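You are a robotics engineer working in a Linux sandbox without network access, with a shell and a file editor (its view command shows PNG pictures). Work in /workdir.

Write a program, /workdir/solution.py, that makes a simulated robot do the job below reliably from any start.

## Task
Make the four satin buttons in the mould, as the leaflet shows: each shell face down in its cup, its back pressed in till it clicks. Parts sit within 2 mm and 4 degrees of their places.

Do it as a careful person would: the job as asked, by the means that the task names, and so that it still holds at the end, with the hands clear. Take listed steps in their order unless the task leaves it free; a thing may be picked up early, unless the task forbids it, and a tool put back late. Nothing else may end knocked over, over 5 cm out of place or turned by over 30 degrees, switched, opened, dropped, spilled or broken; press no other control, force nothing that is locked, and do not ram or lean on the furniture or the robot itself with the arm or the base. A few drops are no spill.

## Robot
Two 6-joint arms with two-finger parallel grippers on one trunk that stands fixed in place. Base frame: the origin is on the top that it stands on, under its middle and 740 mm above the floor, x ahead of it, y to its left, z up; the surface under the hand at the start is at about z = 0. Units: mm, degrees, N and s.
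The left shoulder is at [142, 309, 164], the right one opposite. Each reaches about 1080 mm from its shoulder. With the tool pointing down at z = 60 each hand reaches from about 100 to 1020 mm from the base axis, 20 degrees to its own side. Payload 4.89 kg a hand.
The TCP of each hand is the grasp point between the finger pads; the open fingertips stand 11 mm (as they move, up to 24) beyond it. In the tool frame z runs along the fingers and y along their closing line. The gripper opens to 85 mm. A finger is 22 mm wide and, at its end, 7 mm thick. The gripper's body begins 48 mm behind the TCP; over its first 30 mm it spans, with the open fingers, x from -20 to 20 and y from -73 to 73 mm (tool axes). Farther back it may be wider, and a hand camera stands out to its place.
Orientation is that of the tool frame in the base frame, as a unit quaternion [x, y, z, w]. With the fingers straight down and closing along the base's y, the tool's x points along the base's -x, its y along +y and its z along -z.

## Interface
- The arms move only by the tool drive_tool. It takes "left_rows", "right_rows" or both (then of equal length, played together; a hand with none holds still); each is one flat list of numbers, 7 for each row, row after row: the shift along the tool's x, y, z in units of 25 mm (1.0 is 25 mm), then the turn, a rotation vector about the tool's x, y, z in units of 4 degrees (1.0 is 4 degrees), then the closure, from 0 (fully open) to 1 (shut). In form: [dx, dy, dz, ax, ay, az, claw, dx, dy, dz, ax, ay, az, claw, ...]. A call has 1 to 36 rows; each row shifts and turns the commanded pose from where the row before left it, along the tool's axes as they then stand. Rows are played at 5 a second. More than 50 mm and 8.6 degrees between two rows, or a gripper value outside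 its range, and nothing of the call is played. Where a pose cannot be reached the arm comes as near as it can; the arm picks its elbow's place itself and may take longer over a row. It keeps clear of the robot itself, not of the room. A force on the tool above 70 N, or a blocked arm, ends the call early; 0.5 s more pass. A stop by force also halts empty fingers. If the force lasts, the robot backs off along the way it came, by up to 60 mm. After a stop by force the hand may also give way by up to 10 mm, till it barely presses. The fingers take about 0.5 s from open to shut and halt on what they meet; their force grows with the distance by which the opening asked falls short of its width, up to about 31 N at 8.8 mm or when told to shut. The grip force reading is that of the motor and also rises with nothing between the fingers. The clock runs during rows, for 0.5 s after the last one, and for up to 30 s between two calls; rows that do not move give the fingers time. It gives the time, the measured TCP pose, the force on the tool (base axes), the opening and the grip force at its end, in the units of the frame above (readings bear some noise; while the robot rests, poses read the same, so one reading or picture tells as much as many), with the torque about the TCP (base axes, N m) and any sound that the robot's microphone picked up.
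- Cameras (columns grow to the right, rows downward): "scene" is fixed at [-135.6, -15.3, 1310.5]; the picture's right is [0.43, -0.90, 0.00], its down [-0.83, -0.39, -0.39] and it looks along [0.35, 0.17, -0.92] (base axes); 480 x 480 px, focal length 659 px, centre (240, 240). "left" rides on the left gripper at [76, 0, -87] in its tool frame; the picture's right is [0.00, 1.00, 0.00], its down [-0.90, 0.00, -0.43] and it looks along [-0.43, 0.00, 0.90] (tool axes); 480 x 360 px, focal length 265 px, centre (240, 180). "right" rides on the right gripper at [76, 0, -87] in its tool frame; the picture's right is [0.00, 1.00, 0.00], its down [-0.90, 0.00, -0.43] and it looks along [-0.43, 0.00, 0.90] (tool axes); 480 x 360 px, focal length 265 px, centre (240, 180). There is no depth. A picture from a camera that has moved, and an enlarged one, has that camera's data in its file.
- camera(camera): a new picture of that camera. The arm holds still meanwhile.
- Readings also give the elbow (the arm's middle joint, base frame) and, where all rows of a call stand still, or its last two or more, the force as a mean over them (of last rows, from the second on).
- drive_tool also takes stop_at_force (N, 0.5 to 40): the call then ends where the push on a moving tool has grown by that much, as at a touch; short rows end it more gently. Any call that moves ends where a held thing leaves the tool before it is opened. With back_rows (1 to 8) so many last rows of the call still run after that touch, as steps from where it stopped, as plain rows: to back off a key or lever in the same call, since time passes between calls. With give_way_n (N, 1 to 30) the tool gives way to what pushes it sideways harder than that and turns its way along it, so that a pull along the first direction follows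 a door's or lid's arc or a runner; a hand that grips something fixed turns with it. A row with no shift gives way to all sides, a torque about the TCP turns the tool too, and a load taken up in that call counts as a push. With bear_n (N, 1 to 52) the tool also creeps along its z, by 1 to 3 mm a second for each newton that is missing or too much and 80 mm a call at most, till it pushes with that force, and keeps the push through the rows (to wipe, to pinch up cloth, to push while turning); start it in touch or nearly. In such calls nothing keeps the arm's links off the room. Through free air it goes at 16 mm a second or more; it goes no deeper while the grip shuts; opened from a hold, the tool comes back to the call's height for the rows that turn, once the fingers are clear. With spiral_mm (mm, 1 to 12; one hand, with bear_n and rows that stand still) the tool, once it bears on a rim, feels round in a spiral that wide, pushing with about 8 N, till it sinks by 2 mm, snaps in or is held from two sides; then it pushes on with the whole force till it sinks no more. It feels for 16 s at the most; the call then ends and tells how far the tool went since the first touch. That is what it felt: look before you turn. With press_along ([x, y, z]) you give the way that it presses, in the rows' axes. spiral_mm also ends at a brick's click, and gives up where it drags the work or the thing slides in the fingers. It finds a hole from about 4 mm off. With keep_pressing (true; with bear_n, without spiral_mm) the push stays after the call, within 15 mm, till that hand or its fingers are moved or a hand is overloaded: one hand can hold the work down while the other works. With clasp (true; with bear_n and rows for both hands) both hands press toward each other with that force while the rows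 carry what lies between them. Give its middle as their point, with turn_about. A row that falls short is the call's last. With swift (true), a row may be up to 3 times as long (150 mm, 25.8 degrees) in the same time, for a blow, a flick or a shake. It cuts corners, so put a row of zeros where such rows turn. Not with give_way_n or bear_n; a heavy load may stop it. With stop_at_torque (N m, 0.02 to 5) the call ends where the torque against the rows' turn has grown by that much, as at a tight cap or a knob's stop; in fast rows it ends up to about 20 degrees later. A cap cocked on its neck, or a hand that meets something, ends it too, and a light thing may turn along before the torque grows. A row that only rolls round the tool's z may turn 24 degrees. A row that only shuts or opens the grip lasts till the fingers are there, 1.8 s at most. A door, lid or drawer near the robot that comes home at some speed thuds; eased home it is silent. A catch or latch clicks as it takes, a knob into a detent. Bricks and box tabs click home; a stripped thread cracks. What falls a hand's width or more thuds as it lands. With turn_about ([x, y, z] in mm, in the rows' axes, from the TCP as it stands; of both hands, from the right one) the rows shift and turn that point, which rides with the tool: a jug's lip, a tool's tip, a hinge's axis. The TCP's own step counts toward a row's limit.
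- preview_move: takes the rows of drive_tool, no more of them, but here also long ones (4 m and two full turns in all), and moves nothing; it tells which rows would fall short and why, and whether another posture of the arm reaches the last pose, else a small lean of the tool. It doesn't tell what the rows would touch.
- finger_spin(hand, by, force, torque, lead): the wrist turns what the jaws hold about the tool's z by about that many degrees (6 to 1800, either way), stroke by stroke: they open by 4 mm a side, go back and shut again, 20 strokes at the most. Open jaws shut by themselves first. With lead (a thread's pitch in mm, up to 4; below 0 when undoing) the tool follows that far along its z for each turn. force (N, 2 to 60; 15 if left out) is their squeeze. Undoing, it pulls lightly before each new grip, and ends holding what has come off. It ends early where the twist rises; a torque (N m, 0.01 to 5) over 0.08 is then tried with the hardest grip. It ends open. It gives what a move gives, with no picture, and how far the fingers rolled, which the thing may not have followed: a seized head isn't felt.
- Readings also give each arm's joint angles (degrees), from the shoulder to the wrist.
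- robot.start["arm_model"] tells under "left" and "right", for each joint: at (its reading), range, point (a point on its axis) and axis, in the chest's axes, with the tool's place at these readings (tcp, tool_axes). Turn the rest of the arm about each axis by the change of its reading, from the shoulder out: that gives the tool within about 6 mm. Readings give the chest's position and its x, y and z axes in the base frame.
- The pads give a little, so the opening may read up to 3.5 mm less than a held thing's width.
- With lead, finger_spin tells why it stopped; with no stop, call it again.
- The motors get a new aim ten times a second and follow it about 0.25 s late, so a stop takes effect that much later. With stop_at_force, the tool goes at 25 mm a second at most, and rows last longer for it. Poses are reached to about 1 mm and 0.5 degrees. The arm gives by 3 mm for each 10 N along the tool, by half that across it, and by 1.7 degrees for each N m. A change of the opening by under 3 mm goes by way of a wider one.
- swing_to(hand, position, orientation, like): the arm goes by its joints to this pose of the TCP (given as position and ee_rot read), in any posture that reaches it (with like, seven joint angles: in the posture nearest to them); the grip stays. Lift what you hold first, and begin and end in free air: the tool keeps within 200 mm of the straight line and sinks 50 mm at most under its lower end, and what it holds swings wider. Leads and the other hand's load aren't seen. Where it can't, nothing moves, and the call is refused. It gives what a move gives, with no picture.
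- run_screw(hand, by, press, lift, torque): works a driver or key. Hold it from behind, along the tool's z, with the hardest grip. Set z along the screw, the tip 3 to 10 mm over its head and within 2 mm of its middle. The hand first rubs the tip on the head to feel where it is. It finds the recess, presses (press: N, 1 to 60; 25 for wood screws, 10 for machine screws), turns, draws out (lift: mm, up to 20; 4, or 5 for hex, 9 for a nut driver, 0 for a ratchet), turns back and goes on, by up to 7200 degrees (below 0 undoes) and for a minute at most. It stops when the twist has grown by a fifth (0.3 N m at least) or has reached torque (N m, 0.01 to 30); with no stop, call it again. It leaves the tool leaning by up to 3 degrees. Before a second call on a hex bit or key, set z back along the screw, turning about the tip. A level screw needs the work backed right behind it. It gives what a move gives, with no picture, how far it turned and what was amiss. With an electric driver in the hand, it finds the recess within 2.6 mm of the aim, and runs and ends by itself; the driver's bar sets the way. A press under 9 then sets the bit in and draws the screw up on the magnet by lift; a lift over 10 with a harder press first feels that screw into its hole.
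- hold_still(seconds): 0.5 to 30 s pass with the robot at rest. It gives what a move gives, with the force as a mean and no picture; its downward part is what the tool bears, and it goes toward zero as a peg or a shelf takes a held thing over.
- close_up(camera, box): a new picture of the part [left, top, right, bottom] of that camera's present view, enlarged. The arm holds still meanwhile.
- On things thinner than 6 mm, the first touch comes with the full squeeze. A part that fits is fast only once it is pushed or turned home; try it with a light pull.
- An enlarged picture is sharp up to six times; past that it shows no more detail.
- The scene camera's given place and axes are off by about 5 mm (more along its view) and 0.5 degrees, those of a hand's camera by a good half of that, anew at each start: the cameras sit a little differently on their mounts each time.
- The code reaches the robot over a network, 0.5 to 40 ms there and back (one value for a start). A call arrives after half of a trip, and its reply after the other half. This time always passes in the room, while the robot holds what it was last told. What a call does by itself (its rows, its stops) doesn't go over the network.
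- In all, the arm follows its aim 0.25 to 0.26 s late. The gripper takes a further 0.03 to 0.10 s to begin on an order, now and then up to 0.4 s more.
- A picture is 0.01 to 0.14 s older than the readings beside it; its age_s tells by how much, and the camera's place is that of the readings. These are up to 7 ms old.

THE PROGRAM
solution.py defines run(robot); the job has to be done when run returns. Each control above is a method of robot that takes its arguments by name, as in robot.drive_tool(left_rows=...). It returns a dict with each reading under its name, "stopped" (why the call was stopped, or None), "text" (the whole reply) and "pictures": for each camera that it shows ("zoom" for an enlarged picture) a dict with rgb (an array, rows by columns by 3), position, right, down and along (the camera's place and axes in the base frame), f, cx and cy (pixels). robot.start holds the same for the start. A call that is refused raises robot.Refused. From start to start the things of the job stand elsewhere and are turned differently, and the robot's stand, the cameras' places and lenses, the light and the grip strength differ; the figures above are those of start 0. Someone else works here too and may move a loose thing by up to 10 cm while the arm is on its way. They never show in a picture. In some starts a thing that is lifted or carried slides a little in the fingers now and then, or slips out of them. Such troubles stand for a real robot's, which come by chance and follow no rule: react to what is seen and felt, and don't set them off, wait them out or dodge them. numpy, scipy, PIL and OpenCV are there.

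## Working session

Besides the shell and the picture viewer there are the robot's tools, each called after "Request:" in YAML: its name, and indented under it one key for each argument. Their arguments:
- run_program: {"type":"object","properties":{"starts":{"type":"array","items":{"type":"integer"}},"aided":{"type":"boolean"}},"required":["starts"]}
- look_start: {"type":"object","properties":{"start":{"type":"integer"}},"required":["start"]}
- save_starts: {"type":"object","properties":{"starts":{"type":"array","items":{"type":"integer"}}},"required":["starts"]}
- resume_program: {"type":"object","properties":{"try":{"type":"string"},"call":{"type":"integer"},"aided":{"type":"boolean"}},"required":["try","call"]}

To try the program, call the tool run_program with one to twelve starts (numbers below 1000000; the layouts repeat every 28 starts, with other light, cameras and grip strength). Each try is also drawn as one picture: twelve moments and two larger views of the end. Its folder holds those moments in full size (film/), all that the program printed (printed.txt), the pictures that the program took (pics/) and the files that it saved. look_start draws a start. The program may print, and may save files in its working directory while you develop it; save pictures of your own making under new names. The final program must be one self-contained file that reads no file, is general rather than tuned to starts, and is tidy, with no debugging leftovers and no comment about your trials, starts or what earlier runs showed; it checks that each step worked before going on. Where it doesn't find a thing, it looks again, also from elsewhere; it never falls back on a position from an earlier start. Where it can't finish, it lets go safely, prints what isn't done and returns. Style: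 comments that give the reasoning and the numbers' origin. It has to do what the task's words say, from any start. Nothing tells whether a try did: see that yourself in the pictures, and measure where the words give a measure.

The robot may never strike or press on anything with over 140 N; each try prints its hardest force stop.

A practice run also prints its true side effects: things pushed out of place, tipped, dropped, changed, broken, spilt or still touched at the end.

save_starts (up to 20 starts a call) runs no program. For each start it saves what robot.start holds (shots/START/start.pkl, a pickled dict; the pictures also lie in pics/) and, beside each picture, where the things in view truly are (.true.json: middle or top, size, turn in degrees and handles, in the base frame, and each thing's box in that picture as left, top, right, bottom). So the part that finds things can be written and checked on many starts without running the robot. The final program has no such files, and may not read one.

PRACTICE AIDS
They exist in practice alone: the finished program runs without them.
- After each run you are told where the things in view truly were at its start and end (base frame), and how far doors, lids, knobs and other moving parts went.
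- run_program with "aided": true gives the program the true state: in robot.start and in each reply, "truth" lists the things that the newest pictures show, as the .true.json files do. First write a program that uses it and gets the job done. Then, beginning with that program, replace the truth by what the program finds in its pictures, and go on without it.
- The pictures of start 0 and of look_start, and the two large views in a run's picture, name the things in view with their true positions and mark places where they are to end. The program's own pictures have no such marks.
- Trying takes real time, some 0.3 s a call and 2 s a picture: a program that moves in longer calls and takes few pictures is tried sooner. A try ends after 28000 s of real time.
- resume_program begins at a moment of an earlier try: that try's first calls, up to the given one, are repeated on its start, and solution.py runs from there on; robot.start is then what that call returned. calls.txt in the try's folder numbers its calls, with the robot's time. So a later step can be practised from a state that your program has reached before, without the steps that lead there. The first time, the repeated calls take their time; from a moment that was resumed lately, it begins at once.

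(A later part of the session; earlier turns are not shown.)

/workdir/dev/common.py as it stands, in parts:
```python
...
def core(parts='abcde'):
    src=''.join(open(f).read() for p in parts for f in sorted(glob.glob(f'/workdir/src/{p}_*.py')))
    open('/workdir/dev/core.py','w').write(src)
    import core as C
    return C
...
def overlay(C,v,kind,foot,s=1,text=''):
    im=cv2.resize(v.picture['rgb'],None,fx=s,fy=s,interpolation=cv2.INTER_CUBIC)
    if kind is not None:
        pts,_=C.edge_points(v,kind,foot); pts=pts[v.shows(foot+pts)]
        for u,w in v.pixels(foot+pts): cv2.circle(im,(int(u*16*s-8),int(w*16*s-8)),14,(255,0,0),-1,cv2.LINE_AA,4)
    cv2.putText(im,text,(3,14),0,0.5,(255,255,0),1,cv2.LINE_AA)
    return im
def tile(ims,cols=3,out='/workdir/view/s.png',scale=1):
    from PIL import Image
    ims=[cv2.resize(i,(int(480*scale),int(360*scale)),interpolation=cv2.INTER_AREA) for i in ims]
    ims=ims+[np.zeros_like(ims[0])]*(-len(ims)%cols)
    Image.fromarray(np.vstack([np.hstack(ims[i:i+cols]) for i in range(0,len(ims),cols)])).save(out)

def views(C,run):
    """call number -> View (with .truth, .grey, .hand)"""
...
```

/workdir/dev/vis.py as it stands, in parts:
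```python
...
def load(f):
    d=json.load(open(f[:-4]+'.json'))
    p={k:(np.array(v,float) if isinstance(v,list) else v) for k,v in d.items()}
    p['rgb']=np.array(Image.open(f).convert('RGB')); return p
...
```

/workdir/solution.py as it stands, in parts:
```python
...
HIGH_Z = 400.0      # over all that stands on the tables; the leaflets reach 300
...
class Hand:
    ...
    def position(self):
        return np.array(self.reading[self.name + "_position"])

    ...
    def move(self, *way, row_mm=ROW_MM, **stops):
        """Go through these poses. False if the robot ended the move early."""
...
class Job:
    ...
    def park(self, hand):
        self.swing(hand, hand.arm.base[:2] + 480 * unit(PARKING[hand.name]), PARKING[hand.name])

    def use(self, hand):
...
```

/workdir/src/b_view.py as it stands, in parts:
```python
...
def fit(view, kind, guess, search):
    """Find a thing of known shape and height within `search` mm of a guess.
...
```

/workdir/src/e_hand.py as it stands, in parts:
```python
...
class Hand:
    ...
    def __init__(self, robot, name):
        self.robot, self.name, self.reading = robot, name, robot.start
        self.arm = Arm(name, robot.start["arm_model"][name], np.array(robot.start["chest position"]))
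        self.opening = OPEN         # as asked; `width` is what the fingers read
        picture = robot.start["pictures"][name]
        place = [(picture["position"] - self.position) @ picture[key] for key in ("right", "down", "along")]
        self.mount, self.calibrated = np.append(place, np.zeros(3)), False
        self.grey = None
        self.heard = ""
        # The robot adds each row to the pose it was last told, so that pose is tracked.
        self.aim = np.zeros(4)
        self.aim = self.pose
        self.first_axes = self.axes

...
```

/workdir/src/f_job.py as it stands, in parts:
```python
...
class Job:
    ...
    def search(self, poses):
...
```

```bash
cd /workdir; awk '$1>="[163]"' runs/015_start72/log.txt | grep -E "^\[(16[3-9]|17[0-9]|18[0-7])\]" | cut -c1-210; sed -n 170,187p runs/015_start72/moves.txt | cut -c1-220; echo; sed -n 50,63p runs/015_start71/moves.txt | cut -c1-120; grep -E "^\[(5[0-9]|6[0-3]|14[0-9]|15[0-3])\]" runs/015_start71/log.txt | cut -c1-210; cd dev; python3 - <<'E'
from common import *
C=core('abcde')
V=views(C,'015_start72'); W=views(C,'015_start71')
a=[n for n in V if 170<=n<=187]; b=[n for n in W if 140<=n<=153 or n==63]
print(a,b)
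tile([overlay(C,V[n],None,None,1,str(n)) for n in a[-3:]]+[overlay(C,W[n],None,None,1,str(n)) for n in [63]+b[-2:]])
E
```

```text
[163] pick large back [ 41.4 155.9   0. ] right 123 room 11
[166]  seen ('large back', array([ 40.6, 155.6,   0. ])) [('largen back', [40.0, 156.0, 7.0], 0)]
[168]  seen ('large back', array([ 40.7, 155.5,   0. ])) [('largen back', [40.0, 156.0, 7.0], 0)]
[173]  hold [6.10e-01 1.00e-02 3.04e+01] 0.96 w 12.0 foot [ 40.6 154.2   0. ] [('largen back', [40.0, 156.0, 7.0], 0)]
[174]  lifted 12.0 None
[179]  hold [ 4.64  0.79 30.41] 0.46 w 12.0 foot [262.1 141.8  36.5] [('large shell', [261.0, 146.0, 24.0], 3), ('largen back', [260.0, 147.0, 44.0], 0)]
[183]  down [-0.5  0.8  3.8]  2.1 stopped in row 6 (right hand): the force on the tool changed
[184]  pressed [-0.3 -0.2  2.2]  2.7 stopped in row 15 (right hand): the force on the tool change
[187]  placed [2.15 0.99 0.  ] 0.41 [('large shell', [260.0, 146.0, 24.0], 0), ('largen back', [258.0, 151.0, 35.0], 12)]
170 drive_tool 6 [41.4, 156.4, 30.1] [-0.5, 0.2, -0.1] 25.7 0.0 163.2 []
171 drive_tool 3 [40.2, 154.8, 30.4] [0.0, -0.2, 0.1] 25.7 0.0 164.4 []
172 drive_tool 3 [40.2, 154.8, 30.4] [0.1, -0.3, -0.9] 12.0 30.1 165.7 []
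173 close_up 0 None None None None None ['3.10 times; it has an f, cx and cy of its own']
174 drive_tool 6 [39.9, 154.7, 75.4] [0.2, -0.1, 0.4] 12.0 29.3 167.5 []
175 preview_move 1 None None None None None ['every row is in reach']
176 preview_move 1 None None None None None ['every row is in reach']
177 drive_tool 7 [260.7, 146.2, 75.2] [0.2, 0.0, -0.8] 12.0 29.7 169.5 []
178 drive_tool 4 [260.5, 146.3, 66.9] [0.5, 0.2, 0.3] 12.0 29.9 170.9 []
179 close_up 0 None None None None None ['3.10 times; it has an f, cx and cy of its own']
180 drive_tool 3 [258.6, 150.0, 65.9] [0.3, 0.6, -0.1] 12.0 30.2 172.0 []
181 drive_tool 3 [259.3, 150.7, 67.0] [-0.3, 0.5, 0.0] 12.0 30.0 173.2 []
182 drive_tool 3 [258.4, 151.0, 66.7] [0.3, 0.0, -0.3] 12.0 29.9 174.3 []
183 drive_tool 10 [258.2, 151.4, 59.2] [-0.2, 0.3, 2.1] 12.0 29.7 176.2 ["stopped in row 6 (right hand): the force on the tool changed by as much as was asked; the commanded pose now lies on the row's line, as far along 
184 drive_tool 17 [258.3, 150.5, 57.6] [-0.9, -1.5, 2.7] 12.0 29.3 179.7 ["stopped in row 15 (right hand): the force on the tool changed by as much as was asked; the commanded pose now lies on the row's line, as far alon
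185 drive_tool 3 [258.4, 151.0, 57.1] [-0.5, 0.9, 1.5] 19.3 0.1 181.0 []
186 drive_tool 4 [257.2, 151.4, 74.4] [-0.4, -0.3, 0.9] 19.3 0.1 182.3 []
187 close_up 0 None None None None None ['2.93 times; it has an f, cx and cy of its own']

50 close_up 0 None None None None None ['2.96 times; it has an f, cx and cy of its own']
51 drive_tool 6 [176.2, 57.7, 75.4] [-0.9, 0.2, -0.7] 37.7 27.5 47.1 []
52 preview_move 1 None None None None None ['every row is in reach']
53 preview_move 1 None None None None None ['every row is in reach']
54 drive_tool 8 [312.4, 259.9, 76.6] [0.3, 0.7, 0.1] 37.7 27.8 49.3 []
55 drive_tool 5 [311.0, 260.6, 56.5] [-0.5, -0.3, -0.1] 37.7 27.3 50.8 []
56 close_up 0 None None None None None ['2.95 times; it has an f, cx and cy of its own']
57 drive_tool 3 [308.9, 260.0, 56.6] [-0.1, -0.2, 0.2] 37.7 27.6 52.0 []
58 drive_tool 3 [308.8, 260.0, 55.3] [0.2, -0.7, -0.2] 37.7 28.3 53.1 []
59 drive_tool 3 [309.6, 260.7, 56.5] [0.1, 1.0, 0.3] 37.7 27.1 54.2 []
60 drive_tool 10 [307.6, 261.4, 48.4] [0.2, 0.0, 0.7] 37.7 27.0 56.0 ["stopped in row 7 (right hand): the force on the t
61 drive_tool 3 [308.5, 262.0, 48.3] [-0.1, 0.1, -0.2] 45.3 0.0 57.4 []
62 drive_tool 4 [307.8, 261.8, 75.8] [0.1, 0.3, 0.5] 45.3 0.0 58.7 []
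63 close_up 0 None None None None None ['3.02 times; it has an f, cx and cy of its own']
[50]  hold [ 0.17  0.08 27.1 ] 0.9 w 37.7 foot [175.6  58.1  -0. ] [('large shell', [176.0, 58.0, 6.0], 1)]
[51]  lifted 37.7 None
[56]  hold [ 0.15  0.06 27.1 ] 0.96 w 37.7 foot [311.1 260.5  29.4] [('large shell', [311.0, 261.0, 35.0], 1)]
[60]  down [-1.9  1.   3.3]  0.7 stopped in row 7 (right hand): the force on the tool changed
[63]  placed [-2.57  1.47  0.  ] 0.56 [('large shell', [307.0, 261.0, 25.0], 7)]
[140]  hold [ 1.    0.14 29.9 ] 0.75 w 12.0 foot [138.3 164.5  -0. ] [('largen back', [137.0, 166.0, 7.0], 0)]
[141]  lifted 12.0 None
[146]  hold [ 4.3  -0.77 29.9 ] 0.58 w 12.0 foot [312.6 257.8  38.3] [('large shell', [307.0, 261.0, 25.0], 7), ('largen back', [308.0, 261.0, 45.0], 0)]
[149]  down [-0.   0.2  4. ]  0.4 stopped in row 6 (right hand): the force on the tool changed
[150]  pressed [ 2.7 -0.5  1.9]  2.0 stopped in row 16 (right hand): the force on the tool change
[153]  placed [ 1.2  -0.94  0.  ] 0.89 [('large shell', [310.0, 260.0, 24.0], 0), ('largen back', [310.0, 259.0, 33.0], 0)]
[173, 179, 187] [63, 140, 146, 153]
```

View /workdir/view/s.png

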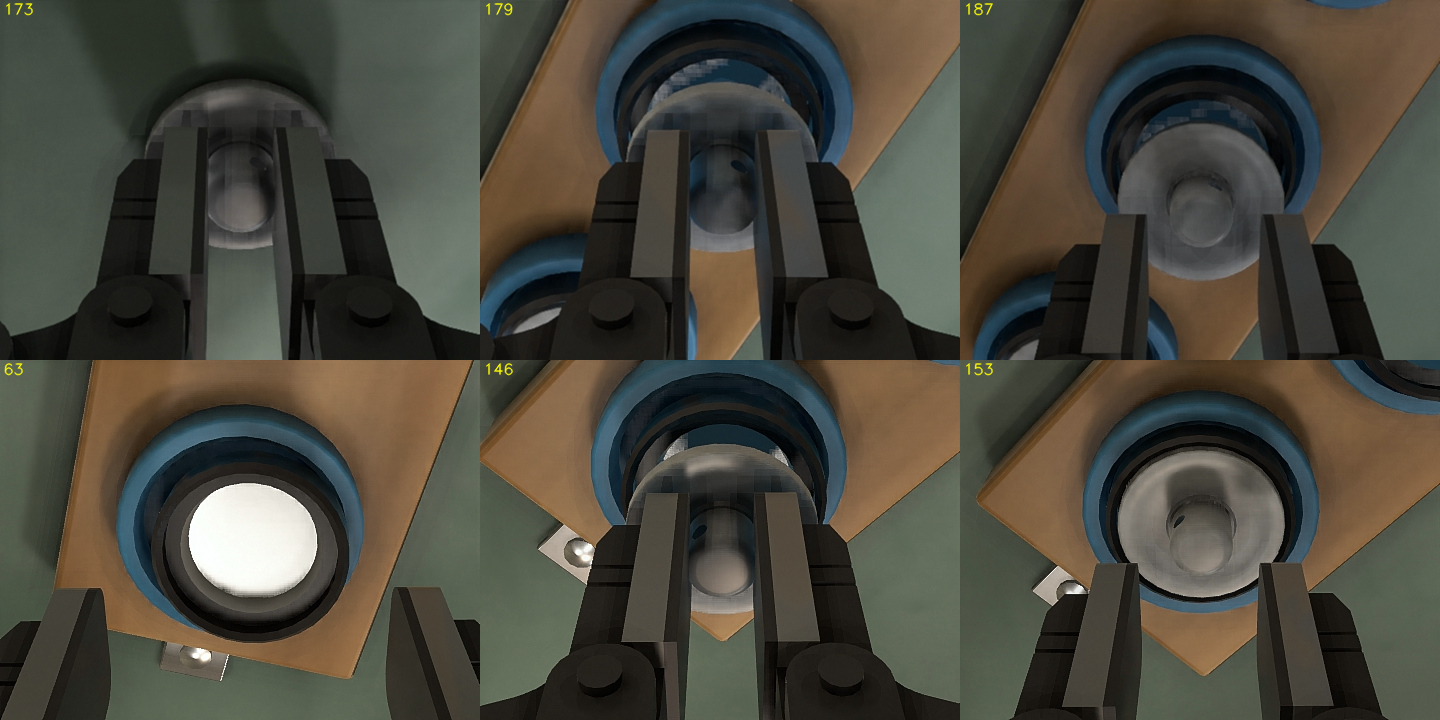

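```bash
cd /workdir; cat > dev/e8.py <<'E'
def run(robot):
    import pickle
    job=Job(robot); R,L=job.hands
    for h in job.hands: h.move((*h.aim[:2],HIGH_Z,h.aim[3]))
    job.park(L); job.use(R)
    R.move((290,100,250,40))
    out=[]; rng=np.random.default_rng(0)
    for rep in range(5):
        for gain,step,rm in ((0,2,2),(0.5,2,2),(0.8,2,2),(0.5,1,1),(0.7,3,0.75)):
            P=np.array([rng.uniform(250,310),rng.uniform(-10,250)]); yaw=rng.uniform(0,90)
            R.move((*P,130,yaw)); R.move((*P,112,yaw),row_mm=6)
            tr=[]
            for k in range(9):
                miss=P-R.position[:2]; tr.append((*R.aim[:3],*R.position))
                R.move(R.aim+(*(miss*(gain if k or gain else 1)),-step,0),row_mm=rm+1,stop_at_force=4.0)
            out.append(((gain,step,rm),P,np.array(tr)))
    pickle.dump(out,open('o.pkl','wb'))
E
cat src/[a-f]_*.py dev/e8.py > solution.py
```

```text
(no output)
```

Request:
run_program:
  starts: [71]
  aided: true

```text
start 71: the program ran to its end; ended at 369 s after 280 calls; force stops 0; side effects: none; picture: runs/016_start71/film.png
truly, at the start (base frame, mm): large satin button shell middle [217.0, 188.0, 6.0], turned -74.0 degrees; large satin button shell middle [175.0, 58.0, 6.0], turned 69.0 degrees; small satin button shell middle [368.0, 356.0, 6.0], turned -102.0 degrees; small satin button shell middle [195.0, 251.0, 6.0], turned -21.0 degrees; large button back middle [367.0, -3.0, 7.0], turned -114.0 degrees; large button back middle [137.0, 166.0, 7.0], turned 77.0 degrees; small button back middle [285.0, -38.0, 7.0], turned 17.0 degrees; small button back middle [243.0, 45.0, 7.0], turned 26.0 degrees; leaflet middle [512.0, 173.0, 133.0], turned -90.0 degrees; flap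 template middle [300.0, -145.0, 11.0], turned -178.0 degrees; cloth weight middle [480.0, -265.0, 15.0], turned 90.0 degrees; collar template middle [315.0, -250.0, 11.0], turned 2.0 degrees; gold cuff button middle [595.0, 685.0, 6.0], turned 90.0 degrees; black ostrich plume middle [448.0, 722.0, 6.0], turned -178.0 degrees; black ostrich plume middle [526.0, 722.0, 6.0], turned 179.0 degrees; white ostrich plume middle [378.0, 722.0, 6.0], turned 177.0 degrees
truly, at the end (base frame, mm): large satin button shell middle [217.0, 188.0, 6.0], turned -74.0 degrees; large satin button shell middle [175.0, 58.0, 6.0], turned 69.0 degrees; small satin button shell middle [368.0, 356.0, 6.0], turned -102.0 degrees; small satin button shell middle [195.0, 251.0, 6.0], turned -21.0 degrees; large button back middle [137.0, 166.0, 7.0], turned 77.0 degrees; leaflet middle [512.0, 173.0, 133.0], turned -90.0 degrees
```

```bash
cd /workdir; python3 - <<'E'
import pickle,glob,numpy as np
o=pickle.load(open(glob.glob('runs/016*/o.pkl')[0],'rb'))
np.set_printoptions(linewidth=200,suppress=True,precision=1)
for key in dict.fromkeys(k for k,_,_ in o):
    print(key)
    for k,P,t in o:
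        if k==key: print('  ',np.hypot(*(t[:,3:5]-P).T),' x',t[:,3]-P[0],' dz',np.diff(t[:,5])[:4])
E
grep -h "stopped" runs/015_start72/moves.txt | head -1 | cut -c1-400; grep -h "hold" runs/015_start{69,70,73}/log.txt | awk '{print $1,$3,$4,$5,$6,$7}' | paste - - | head -30
```

```text
(0, 2, 2)
   [0.3 0.  0.2 1.  0.5 0.3 0.5 0.4 0.4]  x [-0.1 -0.  -0.1 -0.6 -0.5 -0.2 -0.5 -0.3 -0.4]  dz [-2.1 -1.  -1.6 -2.9]
   [0.9 1.1 1.1 1.  1.1 1.1 1.  1.6 1.4]  x [-0.5  0.9  0.7  0.9  1.   1.   0.9  1.6  1.4]  dz [-1.3 -2.  -2.6 -2.2]
   [0.9 0.9 0.8 0.7 0.6 0.7 0.6 0.5 0.7]  x [-0.  -0.9 -0.  -0.  -0.6 -0.2 -0.   0.1 -0. ]  dz [-1.9 -2.  -2.1 -2.5]
   [1.  0.1 0.1 1.1 1.  1.1 1.6 0.7 0.7]  x [-0.7 -0.1  0.1  0.8  0.7  1.1  1.5  0.2  0.6]  dz [-1.9 -1.6 -2.1 -2. ]
   [0.8 0.9 0.9 0.8 0.9 0.9 0.9 0.8 0.9]  x [-0.6  0.4  0.4  0.5  0.6  0.6  0.5  0.4  0.5]  dz [-2.8 -2.  -2.2 -1.5]
(0.5, 2, 2)
   [0.8 0.9 0.5 0.6 0.3 0.5 0.5 0.3 0.3]  x [ 0.4  0.4 -0.3  0.5 -0.3 -0.5 -0.1 -0.2  0. ]  dz [-1.8 -2.1 -2.1 -2.1]
   [0.1 0.3 1.1 0.2 0.2 0.2 0.2 0.2 0.2]  x [-0.1 -0.2  0.7 -0.1 -0.2  0.   0.1 -0.1  0.1]  dz [-2.1 -1.9 -1.9 -2.5]
   [0.6 0.6 0.6 0.7 0.7 0.6 0.4 1.1 0.4]  x [ 0.6  0.2 -0.6  0.1  0.1 -0.1  0.3 -1.1 -0.1]  dz [-1.3 -1.9 -2.  -2.2]
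   [0.6 0.4 0.6 0.8 0.5 0.4 0.4 0.9 0.7]  x [-0.1 -0.1  0.1 -0.7 -0.2 -0.  -0.   0.8  0.7]  dz [-1.9 -1.9 -2.1 -2. ]
   [0.7 0.4 0.4 0.3 0.5 0.6 0.4 0.1 0.3]  x [ 0.3 -0.4 -0.4 -0.2 -0.5 -0.3 -0.1  0.1  0.3]  dz [-1.2 -1.7 -2.7 -2. ]
(0.8, 2, 2)
   [0.8 0.7 0.7 0.9 0.6 0.9 0.7 1.  0.5]  x [ 0.1  0.1 -0.7  0.9 -0.6  0.1 -0.7  1.  -0.4]  dz [-2.2 -2.  -1.8 -2.2]
   [0.7 0.6 0.7 0.6 0.6 0.7 0.6 1.  0.4]  x [-0.2  0.5 -0.7 -0.1 -0.3  0.6  0.4 -1.  -0.1]  dz [-2.  -1.8 -1.8 -2.8]
   [0.9 1.  0.4 0.3 0.3 0.3 0.2 0.3 1.2]  x [ 0.  -0.8 -0.1  0.  -0.2 -0.2  0.  -0.1 -0.1]  dz [-2.2 -1.9 -2.2 -1.1]
   [0.2 0.1 0.1 0.2 1.1 0.2 0.3 0.9 0.3]  x [-0.2 -0.1  0.   0.  -1.   0.  -0.1  0.6 -0.2]  dz [-2.1 -2.  -1.3 -1.8]
   [0.4 0.6 0.6 0.5 0.5 0.9 0.7 0.7 0.5]  x [-0.3 -0.5  0.3  0.3 -0.4  0.   0.6  0.  -0.2]  dz [-1.5 -3.  -1.4 -2.8]
(0.5, 1, 1)
   [0.2 0.3 0.2 1.1 0.9 0.2 0.2 0.1 0.2]  x [ 0.2  0.1  0.1 -0.3 -0.7  0.1  0.1 -0.  -0. ]  dz [-1.  -0.8 -1.2 -0.9]
   [0.3 1.3 0.4 0.8 1.  0.4 0.5 0.8 0.5]  x [ 0.2 -0.5  0.4  0.8 -1.   0.4  0.4 -0.3  0.5]  dz [-1.  -1.  -0.8 -1.1]
   [1.  0.6 0.7 0.5 0.4 0.5 0.7 0.6 0.5]  x [-0.9 -0.4  0.4  0.4 -0.2 -0.4  0.4 -0.5  0.3]  dz [-1.2 -0.9 -1.2 -0.9]
   [1.  0.4 0.5 0.6 0.5 0.9 0.6 0.7 0.3]  x [-0.1  0.3 -0.4  0.  -0.1 -0.9  0.5  0.6  0.2]  dz [-1.  -1.  -1.5 -1. ]
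   [0.3 0.1 0.4 0.3 0.5 0.7 0.9 0.5 0.4]  x [ 0.3  0.1  0.3  0.3  0.5 -0.5 -0.7  0.5  0.4]  dz [-1.3 -1.  -1.2 -0.9]
(0.7, 3, 0.75)
   [0.3 0.9 1.  0.2 1.  0.7 0.1 0.1 0.1]  x [-0.3  0.9  1.  -0.1 -0.7  0.6  0.1  0.1  0.1]  dz [-2.6 -3.3 -2.5 -3.2]
   [0.6 0.5 0.9 0.7 0.8 0.7 0.6 0.4 0.4]  x [ 0.4  0.  -0.9  0.1  0.7 -0.7  0.1 -0.4 -0.1]  dz [-3.9 -2.6 -3.  -2.1]
   [0.5 0.8 0.5 0.8 0.4 0.6 0.5 0.1 0.1]  x [-0.2 -0.8 -0.1  0.3 -0.4  0.4  0.5 -0.1 -0.1]  dz [-2.4 -3.5 -3.3 -3.4]
   [1.5 0.3 0.1 0.3 0.4 0.4 0.4 0.5 0.3]  x [ 0.2  0.2  0.  -0.1 -0.1 -0.4 -0.4 -0.5 -0.2]  dz [-1.8 -3.3 -3.5 -2.4]
   [0.4 1.  0.5 0.7 0.7 0.9 0.6 0.7 0.6]  x [ 0.4 -0.3 -0.5  0.1  0.4  0.9 -0.4 -0.4  0.3]  dz [-3.3 -2.8 -2.9 -2.8]
67 drive_tool 10 [260.5, 210.6, 47.0] [0.3, 1.3, 0.2] 37.6 29.8 64.2 ["stopped in row 7 (right hand): the force on the tool changed by as much as was asked; the commanded pose now lies on the row's line, as far along as the tool go"]
[46] [-0.68 -0.08 26.2 ] 0.86	[52] [-0.68 -0.07 26.2 ] 0.9
[67] [-1.15 -0.07 26.9 ] 0.88	[73] [-1.19 -0.08 26.9 ] 0.87
[94] [ 0.33 -0.11 28.1 ]	[100] [ 0.31 -0.07 28.1 ]
[115] [ 0.13 -0.15 27.7 ]	[121] [ 0.22 -0.13 27.7 ]
[137] [ 0.3 -0.15 30.6 ]	[143] [ 2.11 -0.16 30.6 ]
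[159] [ 0.21 -0.17 29.4 ]	[165] [ 1.88 -0.05 29.39] 0.71
[181] [ 0.84 -0.05 29.7 ]	[187] [ 1.7 0.1 29.7] 1.0
[203] [ 0.45 -0.05 30. ]	[209] [ 1.44 -0.09 30. ]
[50] [-0.91 -0.05 26. ] 0.85	[56] [-9.6e-01 -2.0e-02 2.6e+01] 0.87 w
[73] [-0.55 -0.03 26.7 ] 0.67	[79] [-0.65 -0.09 26.7 ] 0.65
[97] [-0.94 0.1 28.3 ] 0.87	[103] [-0.83 0.1 28.3 ] 0.79
[118] [-0.98 -0.1 28.5 ] 0.92	[124] [-0.95 -0.03 28.5 ] 0.9
[148] [ 0.88 -0.06 29.4 ]	[154] [ 1.01 0.2 29.4 ]
[179] [ 1.58 -0.08 30.6 ]	[185] [1.68e+00 3.00e-02 3.06e+01] 0.81 w
[199] [ 1.43 0.09 30.6 ]	[205] [ 1.52 -0.2 30.6 ]
[221] [ 1.37 0.31 29.4 ]	[227] [1.35e+00 2.00e-02 2.94e+01] 1.0 w
[47] [-0.62 -0.2 26.9 ] 0.91	[53] [-0.61 -0.15 26.9 ] 0.98
[70] [-0.53 -0.09 26. ] 0.94	[76] [-5.1e-01 -2.0e-02 2.6e+01] 0.98 w
[92] [-0.64 -0.2 27.4 ] 0.93	[98] [-0.62 -0.17 27.4 ] 0.93
[114] [-0.4 -0.1 27.5] 0.98 w	[120] [-0.27 -0.09 27.5 ] 0.93
[141] [ 1.45 -0.14 29.9 ]	[147] [ 1.34 -0.09 29.9 ]
[167] [-0.7 -0.11 30. ] 1.0	[173] [ 8.600e-01 -3.000e-02 3.001e+01] 0.81
[190] [-0.04 -0.04 30. ] 1.0	[196] [ 0.72 -0.14 30. ]
[214] [ 1.60e-01 -2.00e-02 3.06e+01] 0.62	[220] [ 0.86 -0.07 30.6 ]
```

```bash
cd /workdir/dev; python3 - <<'E'
from common import *
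C=core('abcde')
ims=[]
for run,ns in (('015_start69',(137,143,203)),('015_start73',(167,173,214)),('015_start70',(148,154,199))):
    V=views(C,run)
    for n in ns:
        im=V[n].picture['rgb'][50:275,90:390]
        im=cv2.resize(im,(480,360),interpolation=cv2.INTER_CUBIC); cv2.putText(im,f'{run[-2:]} {n}',(3,14),0,0.5,(255,255,0),1); ims.append(im)
tile(ims)
E
```

```text
(no output)
```

View /workdir/view/s.png

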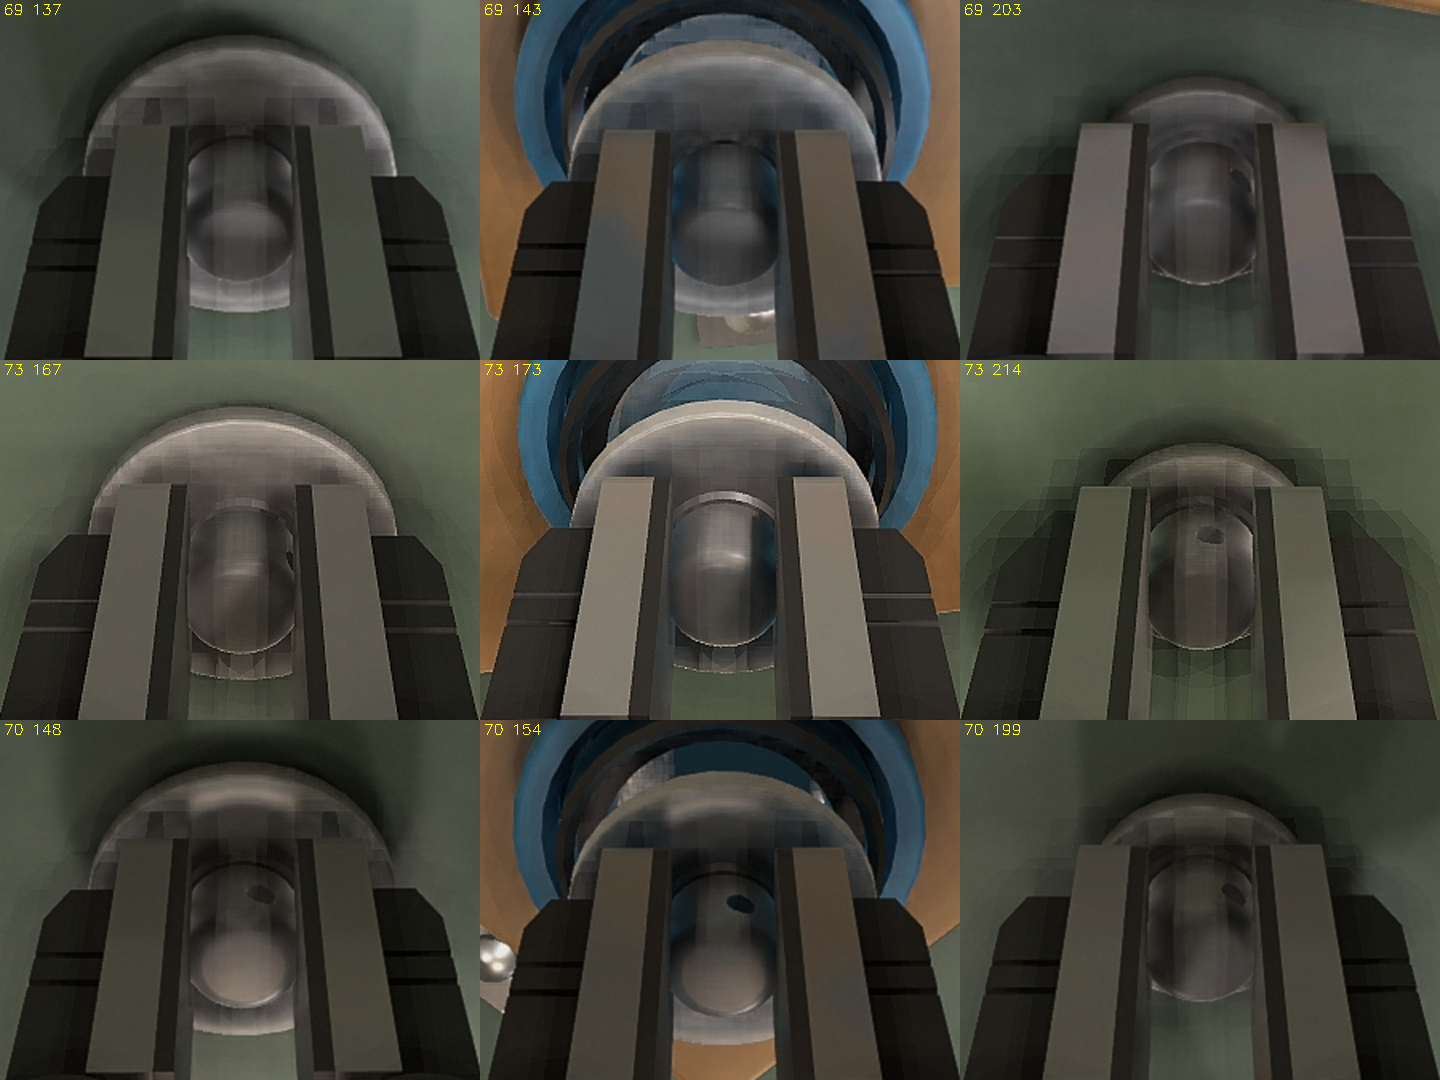

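```bash
cd /workdir; cat >> dev/common.py <<'E'
def sub(path,*pairs):
    path='/workdir/'+path
    s=open(path).read()
    for a,b in pairs:
        assert a in s,(path,a)
        s=s.replace(a,b)
    open(path,'w').write(s)
def events(run):
    d=glob.glob(f'/workdir/runs/{run}*')[0]
    return [(int(m[1]),m[2],l) for l in open(d+'/log.txt') for m in [re.match(r'\[(\d+)\]\s+(\S+)',l)] if m]
E
cd dev; cat > t4.py <<'E'
from common import *
from dataclasses import replace
C=core('abcde')
K={k.name:k for k in C.SHELLS+C.BACKS}
def mk(k,zb=0.6,zt=3.3,rs=5.7,zs=13.0):
    r=k.radius
    return replace(k,outline=((r,zb),(r-.1,zt),(rs,zs)),inner=((r-.1,zt),(rs,zs)))
import sys
args=[float(a) for a in sys.argv[1:]]
allv=[]
for s in range(69,75):
    run=f'015_start{s}'; V=views(C,run); out=[]
    for n,w,l in events(run):
        if w=='pick': kind=K[' '.join(l.split()[2:4])]; holds=[]
        if kind not in C.BACKS if w not in('leaflet','calibrated','spot') else True: continue
        if w=='seen':
            g=np.array([float(x) for x in re.search(r'array\(\[(.*?)\]',l)[1].split(',')])
            foot,sh=C.fit(V[n],kind,g,2); foot2,sh2=C.fit(V[n],mk(kind,*args),g,4)
        if w=='hold':
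            v=V[n]; tcp,ax,wd=v.gripper
            if not holds:
                ref=(foot-tcp)@ax; ref[1]=0; out.append(f'| {(foot2-foot)@ax[:,0]:.1f} {sh2:.2f} :')
            f,sh=C.fit(v,mk(kind,*args),tcp+ax@ref,4); h=(f-tcp)@ax; holds.append(h); allv.append(h[0]-ref[0])
            out.append(f'{h[0]-ref[0]:5.1f},{h[1]:4.1f}({sh:.2f})')
    print(s,*out)
print(np.median(allv),np.std(allv))
E
python3 t4.py
```

```text
69 | -0.0 0.61 :  -0.1,-1.5(0.43)   1.1,-0.2(0.52) | -0.0 0.60 :   0.1,-1.5(0.45)  -0.1,-0.0(0.48) | -0.0 0.73 :   0.3, 0.0(0.58)   0.4, 0.1(0.57) | -0.0 0.74 :   0.1,-0.1(0.63)   0.4, 0.3(0.48)
70 | 0.0 0.60 :  -0.1, 0.0(0.60)   5.0, 0.8(0.38) | -0.0 0.63 :   0.4,-0.1(0.57)   0.1, 1.0(0.49) | -0.0 0.75 :   0.1, 0.1(0.74)   0.2,-0.1(0.64) | -0.1 0.74 :   1.0, 0.3(0.48)   1.0,-0.0(0.50)
71 | -0.0 0.63 :   0.2,-0.6(0.44)   0.1, 0.3(0.48) | -0.0 0.65 :  -0.2, 1.3(0.47)  -0.3, 0.2(0.48) | -0.0 0.77 :   0.2, 0.0(0.65)   0.3, 0.2(0.63) | -0.0 0.71 :   0.9,-0.1(0.49)   0.5, 0.1(0.70)
72 | 0.0 0.66 :   0.4,-1.1(0.41)   0.3, 0.4(0.43) | -0.0 0.61 :  -0.1,-0.0(0.52)  -0.3, 0.2(0.42) | -0.0 0.70 :   0.3,-0.1(0.67)   0.8, 0.0(0.53) | 0.0 0.68 :   0.6,-0.1(0.53)   0.5, 0.1(0.55)
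73 | -0.0 0.63 :   0.5,-0.2(0.57)   0.4,-0.1(0.52) | -0.0 0.63 :  -0.1,-0.1(0.62)   0.2,-0.1(0.33) | -0.0 0.69 :   0.6,-0.0(0.66)   0.6,-0.1(0.56) | -0.0 0.69 :   0.2,-0.0(0.69)   0.9,-0.1(0.54)
74 | -0.0 0.61 :   0.2, 0.2(0.62)  -0.2, 0.0(0.42) | -0.0 0.61 :  -0.2, 0.1(0.63)  -0.0,-0.4(0.45) | -0.1 0.72 :   0.6, 0.0(0.47)   0.4, 0.3(0.65) | -0.0 0.68 :   1.2, 0.3(0.49)   0.5, 0.2(0.72)
0.29294889328161555 0.7653617549489538
```

```bash
cd /workdir; ls -la . src dev runs; cat dev/build.sh; wc -l src/*.py dev/*.py
```

```text
.:
total 80
drwxr-xr-x  9 agent agent  4096 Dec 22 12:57 .
drwxr-xr-x 22 root  root   4096 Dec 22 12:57 ..
drwxr-xr-x  2 agent agent  4096 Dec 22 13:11 dev
drwxr-xr-x  2 agent agent  4096 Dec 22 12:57 pics
drwxr-xr-x 32 agent agent  4096 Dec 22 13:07 runs
drwxr-xr-x 42 agent agent  4096 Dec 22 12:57 shots
-rw-r--r--  1 agent agent 42335 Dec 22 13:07 solution.py
drwxr-xr-x  2 agent agent  4096 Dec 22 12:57 src
drwxr-xr-x  3 agent agent  4096 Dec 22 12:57 start0
drwxr-xr-x  2 agent agent  4096 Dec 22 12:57 view

dev:
total 132
drwxr-xr-x 2 agent agent  4096 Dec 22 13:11 .
drwxr-xr-x 9 agent agent  4096 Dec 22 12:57 ..
-rw-r--r-- 1 agent agent    89 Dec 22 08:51 build.sh
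-rw-r--r-- 1 agent agent  3242 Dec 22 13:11 common.py
-rw-r--r-- 1 agent agent 30497 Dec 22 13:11 core.py
-rw-r--r-- 1 agent agent  1894 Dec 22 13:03 debug.py
-rw-r--r-- 1 agent agent   809 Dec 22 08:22 e1.py
-rw-r--r-- 1 agent agent   953 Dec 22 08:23 e2.py
-rw-r--r-- 1 agent agent  1234 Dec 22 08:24 e3.py
-rw-r--r-- 1 agent agent   767 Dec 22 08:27 e4.py
-rw-r--r-- 1 agent agent  1917 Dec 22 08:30 e5.py
-rw-r--r-- 1 agent agent  1665 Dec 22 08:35 e6.py
-rw-r--r-- 1 agent agent   557 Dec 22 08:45 e7.py
-rw-r--r-- 1 agent agent   814 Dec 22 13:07 e8.py
-rw-r--r-- 1 agent agent  2176 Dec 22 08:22 lib0.py
-rw-r--r-- 1 agent agent  3487 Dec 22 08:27 lib1.py
-rw-r--r-- 1 agent agent  1816 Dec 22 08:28 m1.py
-rw-r--r-- 1 agent agent  2416 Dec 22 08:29 m2.py
-rw-r--r-- 1 agent agent  2433 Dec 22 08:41 m3.py
-rw-r--r-- 1 agent agent  1054 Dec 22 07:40 ov.py
-rw-r--r-- 1 agent agent  1005 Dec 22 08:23 sheet.py
-rw-r--r-- 1 agent agent   929 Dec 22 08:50 t1.py
-rw-r--r-- 1 agent agent   855 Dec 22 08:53 t2.py
-rw-r--r-- 1 agent agent  2197 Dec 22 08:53 t3.py
-rw-r--r-- 1 agent agent  1181 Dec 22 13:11 t4.py
-rw-r--r-- 1 agent agent  1447 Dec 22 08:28 vis.py

runs:
total 128
drwxr-xr-x 32 agent agent 4096 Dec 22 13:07 .
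drwxr-xr-x  9 agent agent 4096 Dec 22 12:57 ..
drwxr-xr-x  3 agent agent 4096 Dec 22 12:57 002_start1
drwxr-xr-x  2 agent agent 4096 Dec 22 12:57 004_start6
drwxr-xr-x  2 agent agent 4096 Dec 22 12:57 005_start6
drwxr-xr-x  2 agent agent 4096 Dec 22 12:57 006_start6
drwxr-xr-x  2 agent agent 4096 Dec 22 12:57 007_start6
drwxr-xr-x  2 agent agent 4096 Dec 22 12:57 008_start6
drwxr-xr-x  2 agent agent 4096 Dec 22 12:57 009_start6
drwxr-xr-x  2 agent agent 4096 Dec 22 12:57 010_start6
drwxr-xr-x  2 agent agent 4096 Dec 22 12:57 011_start56
drwxr-xr-x  2 agent agent 4096 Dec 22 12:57 011_start57
drwxr-xr-x  2 agent agent 4096 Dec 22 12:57 011_start58
drwxr-xr-x  2 agent agent 4096 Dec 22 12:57 011_start59
drwxr-xr-x  2 agent agent 4096 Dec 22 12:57 011_start60
drwxr-xr-x  2 agent agent 4096 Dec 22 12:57 011_start61
drwxr-xr-x  2 agent agent 4096 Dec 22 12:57 011_start62
drwxr-xr-x  2 agent agent 4096 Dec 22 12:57 011_start63
drwxr-xr-x  2 agent agent 4096 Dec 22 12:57 011_start64
drwxr-xr-x  2 agent agent 4096 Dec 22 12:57 011_start65
drwxr-xr-x  2 agent agent 4096 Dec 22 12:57 011_start66
drwxr-xr-x  2 agent agent 4096 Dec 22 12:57 011_start67
drwxr-xr-x  2 agent agent 4096 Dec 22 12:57 012_start68
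drwxr-xr-x  2 agent agent 4096 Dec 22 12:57 013_start68
drwxr-xr-x  2 agent agent 4096 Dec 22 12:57 014_start68
drwxr-xr-x  4 agent agent 4096 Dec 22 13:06 015_start69
drwxr-xr-x  4 agent agent 4096 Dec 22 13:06 015_start70
drwxr-xr-x  4 agent agent 4096 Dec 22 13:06 015_start71
drwxr-xr-x  4 agent agent 4096 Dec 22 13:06 015_start72
drwxr-xr-x  4 agent agent 4096 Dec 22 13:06 015_start73
drwxr-xr-x  4 agent agent 4096 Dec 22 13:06 015_start74
drwxr-xr-x  4 agent agent 4096 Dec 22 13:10 016_start71

src:
total 56
drwxr-xr-x 2 agent agent  4096 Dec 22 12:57 .
drwxr-xr-x 9 agent agent  4096 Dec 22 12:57 ..
-rw-r--r-- 1 agent agent  3252 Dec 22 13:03 a_head.py
-rw-r--r-- 1 agent agent  6328 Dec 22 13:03 b_view.py
-rw-r--r-- 1 agent agent  7967 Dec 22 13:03 c_find.py
-rw-r--r-- 1 agent agent  7751 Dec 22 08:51 d_plan.py
-rw-r--r-- 1 agent agent  5199 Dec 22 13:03 e_hand.py
-rw-r--r-- 1 agent agent 11024 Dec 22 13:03 f_job.py
cd /workdir; cat src/[a-f]_*.py dev/debug.py > solution.py; python3 -c "import solution"
    94 src/a_head.py
   126 src/b_view.py
   152 src/c_find.py
   150 src/d_plan.py
   115 src/e_hand.py
   239 src/f_job.py
    65 dev/common.py
   637 dev/core.py
    54 dev/debug.py
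    23 dev/e1.py
    26 dev/e2.py
    28 dev/e3.py
    18 dev/e4.py
    47 dev/e5.py
    33 dev/e6.py
    14 dev/e7.py
    17 dev/e8.py
    41 dev/lib0.py
    65 dev/lib1.py
    36 dev/m1.py
    51 dev/m2.py
    40 dev/m3.py
    16 dev/ov.py
    22 dev/sheet.py
    19 dev/t1.py
    20 dev/t2.py
    47 dev/t3.py
    26 dev/t4.py
    30 dev/vis.py
  2251 total
```

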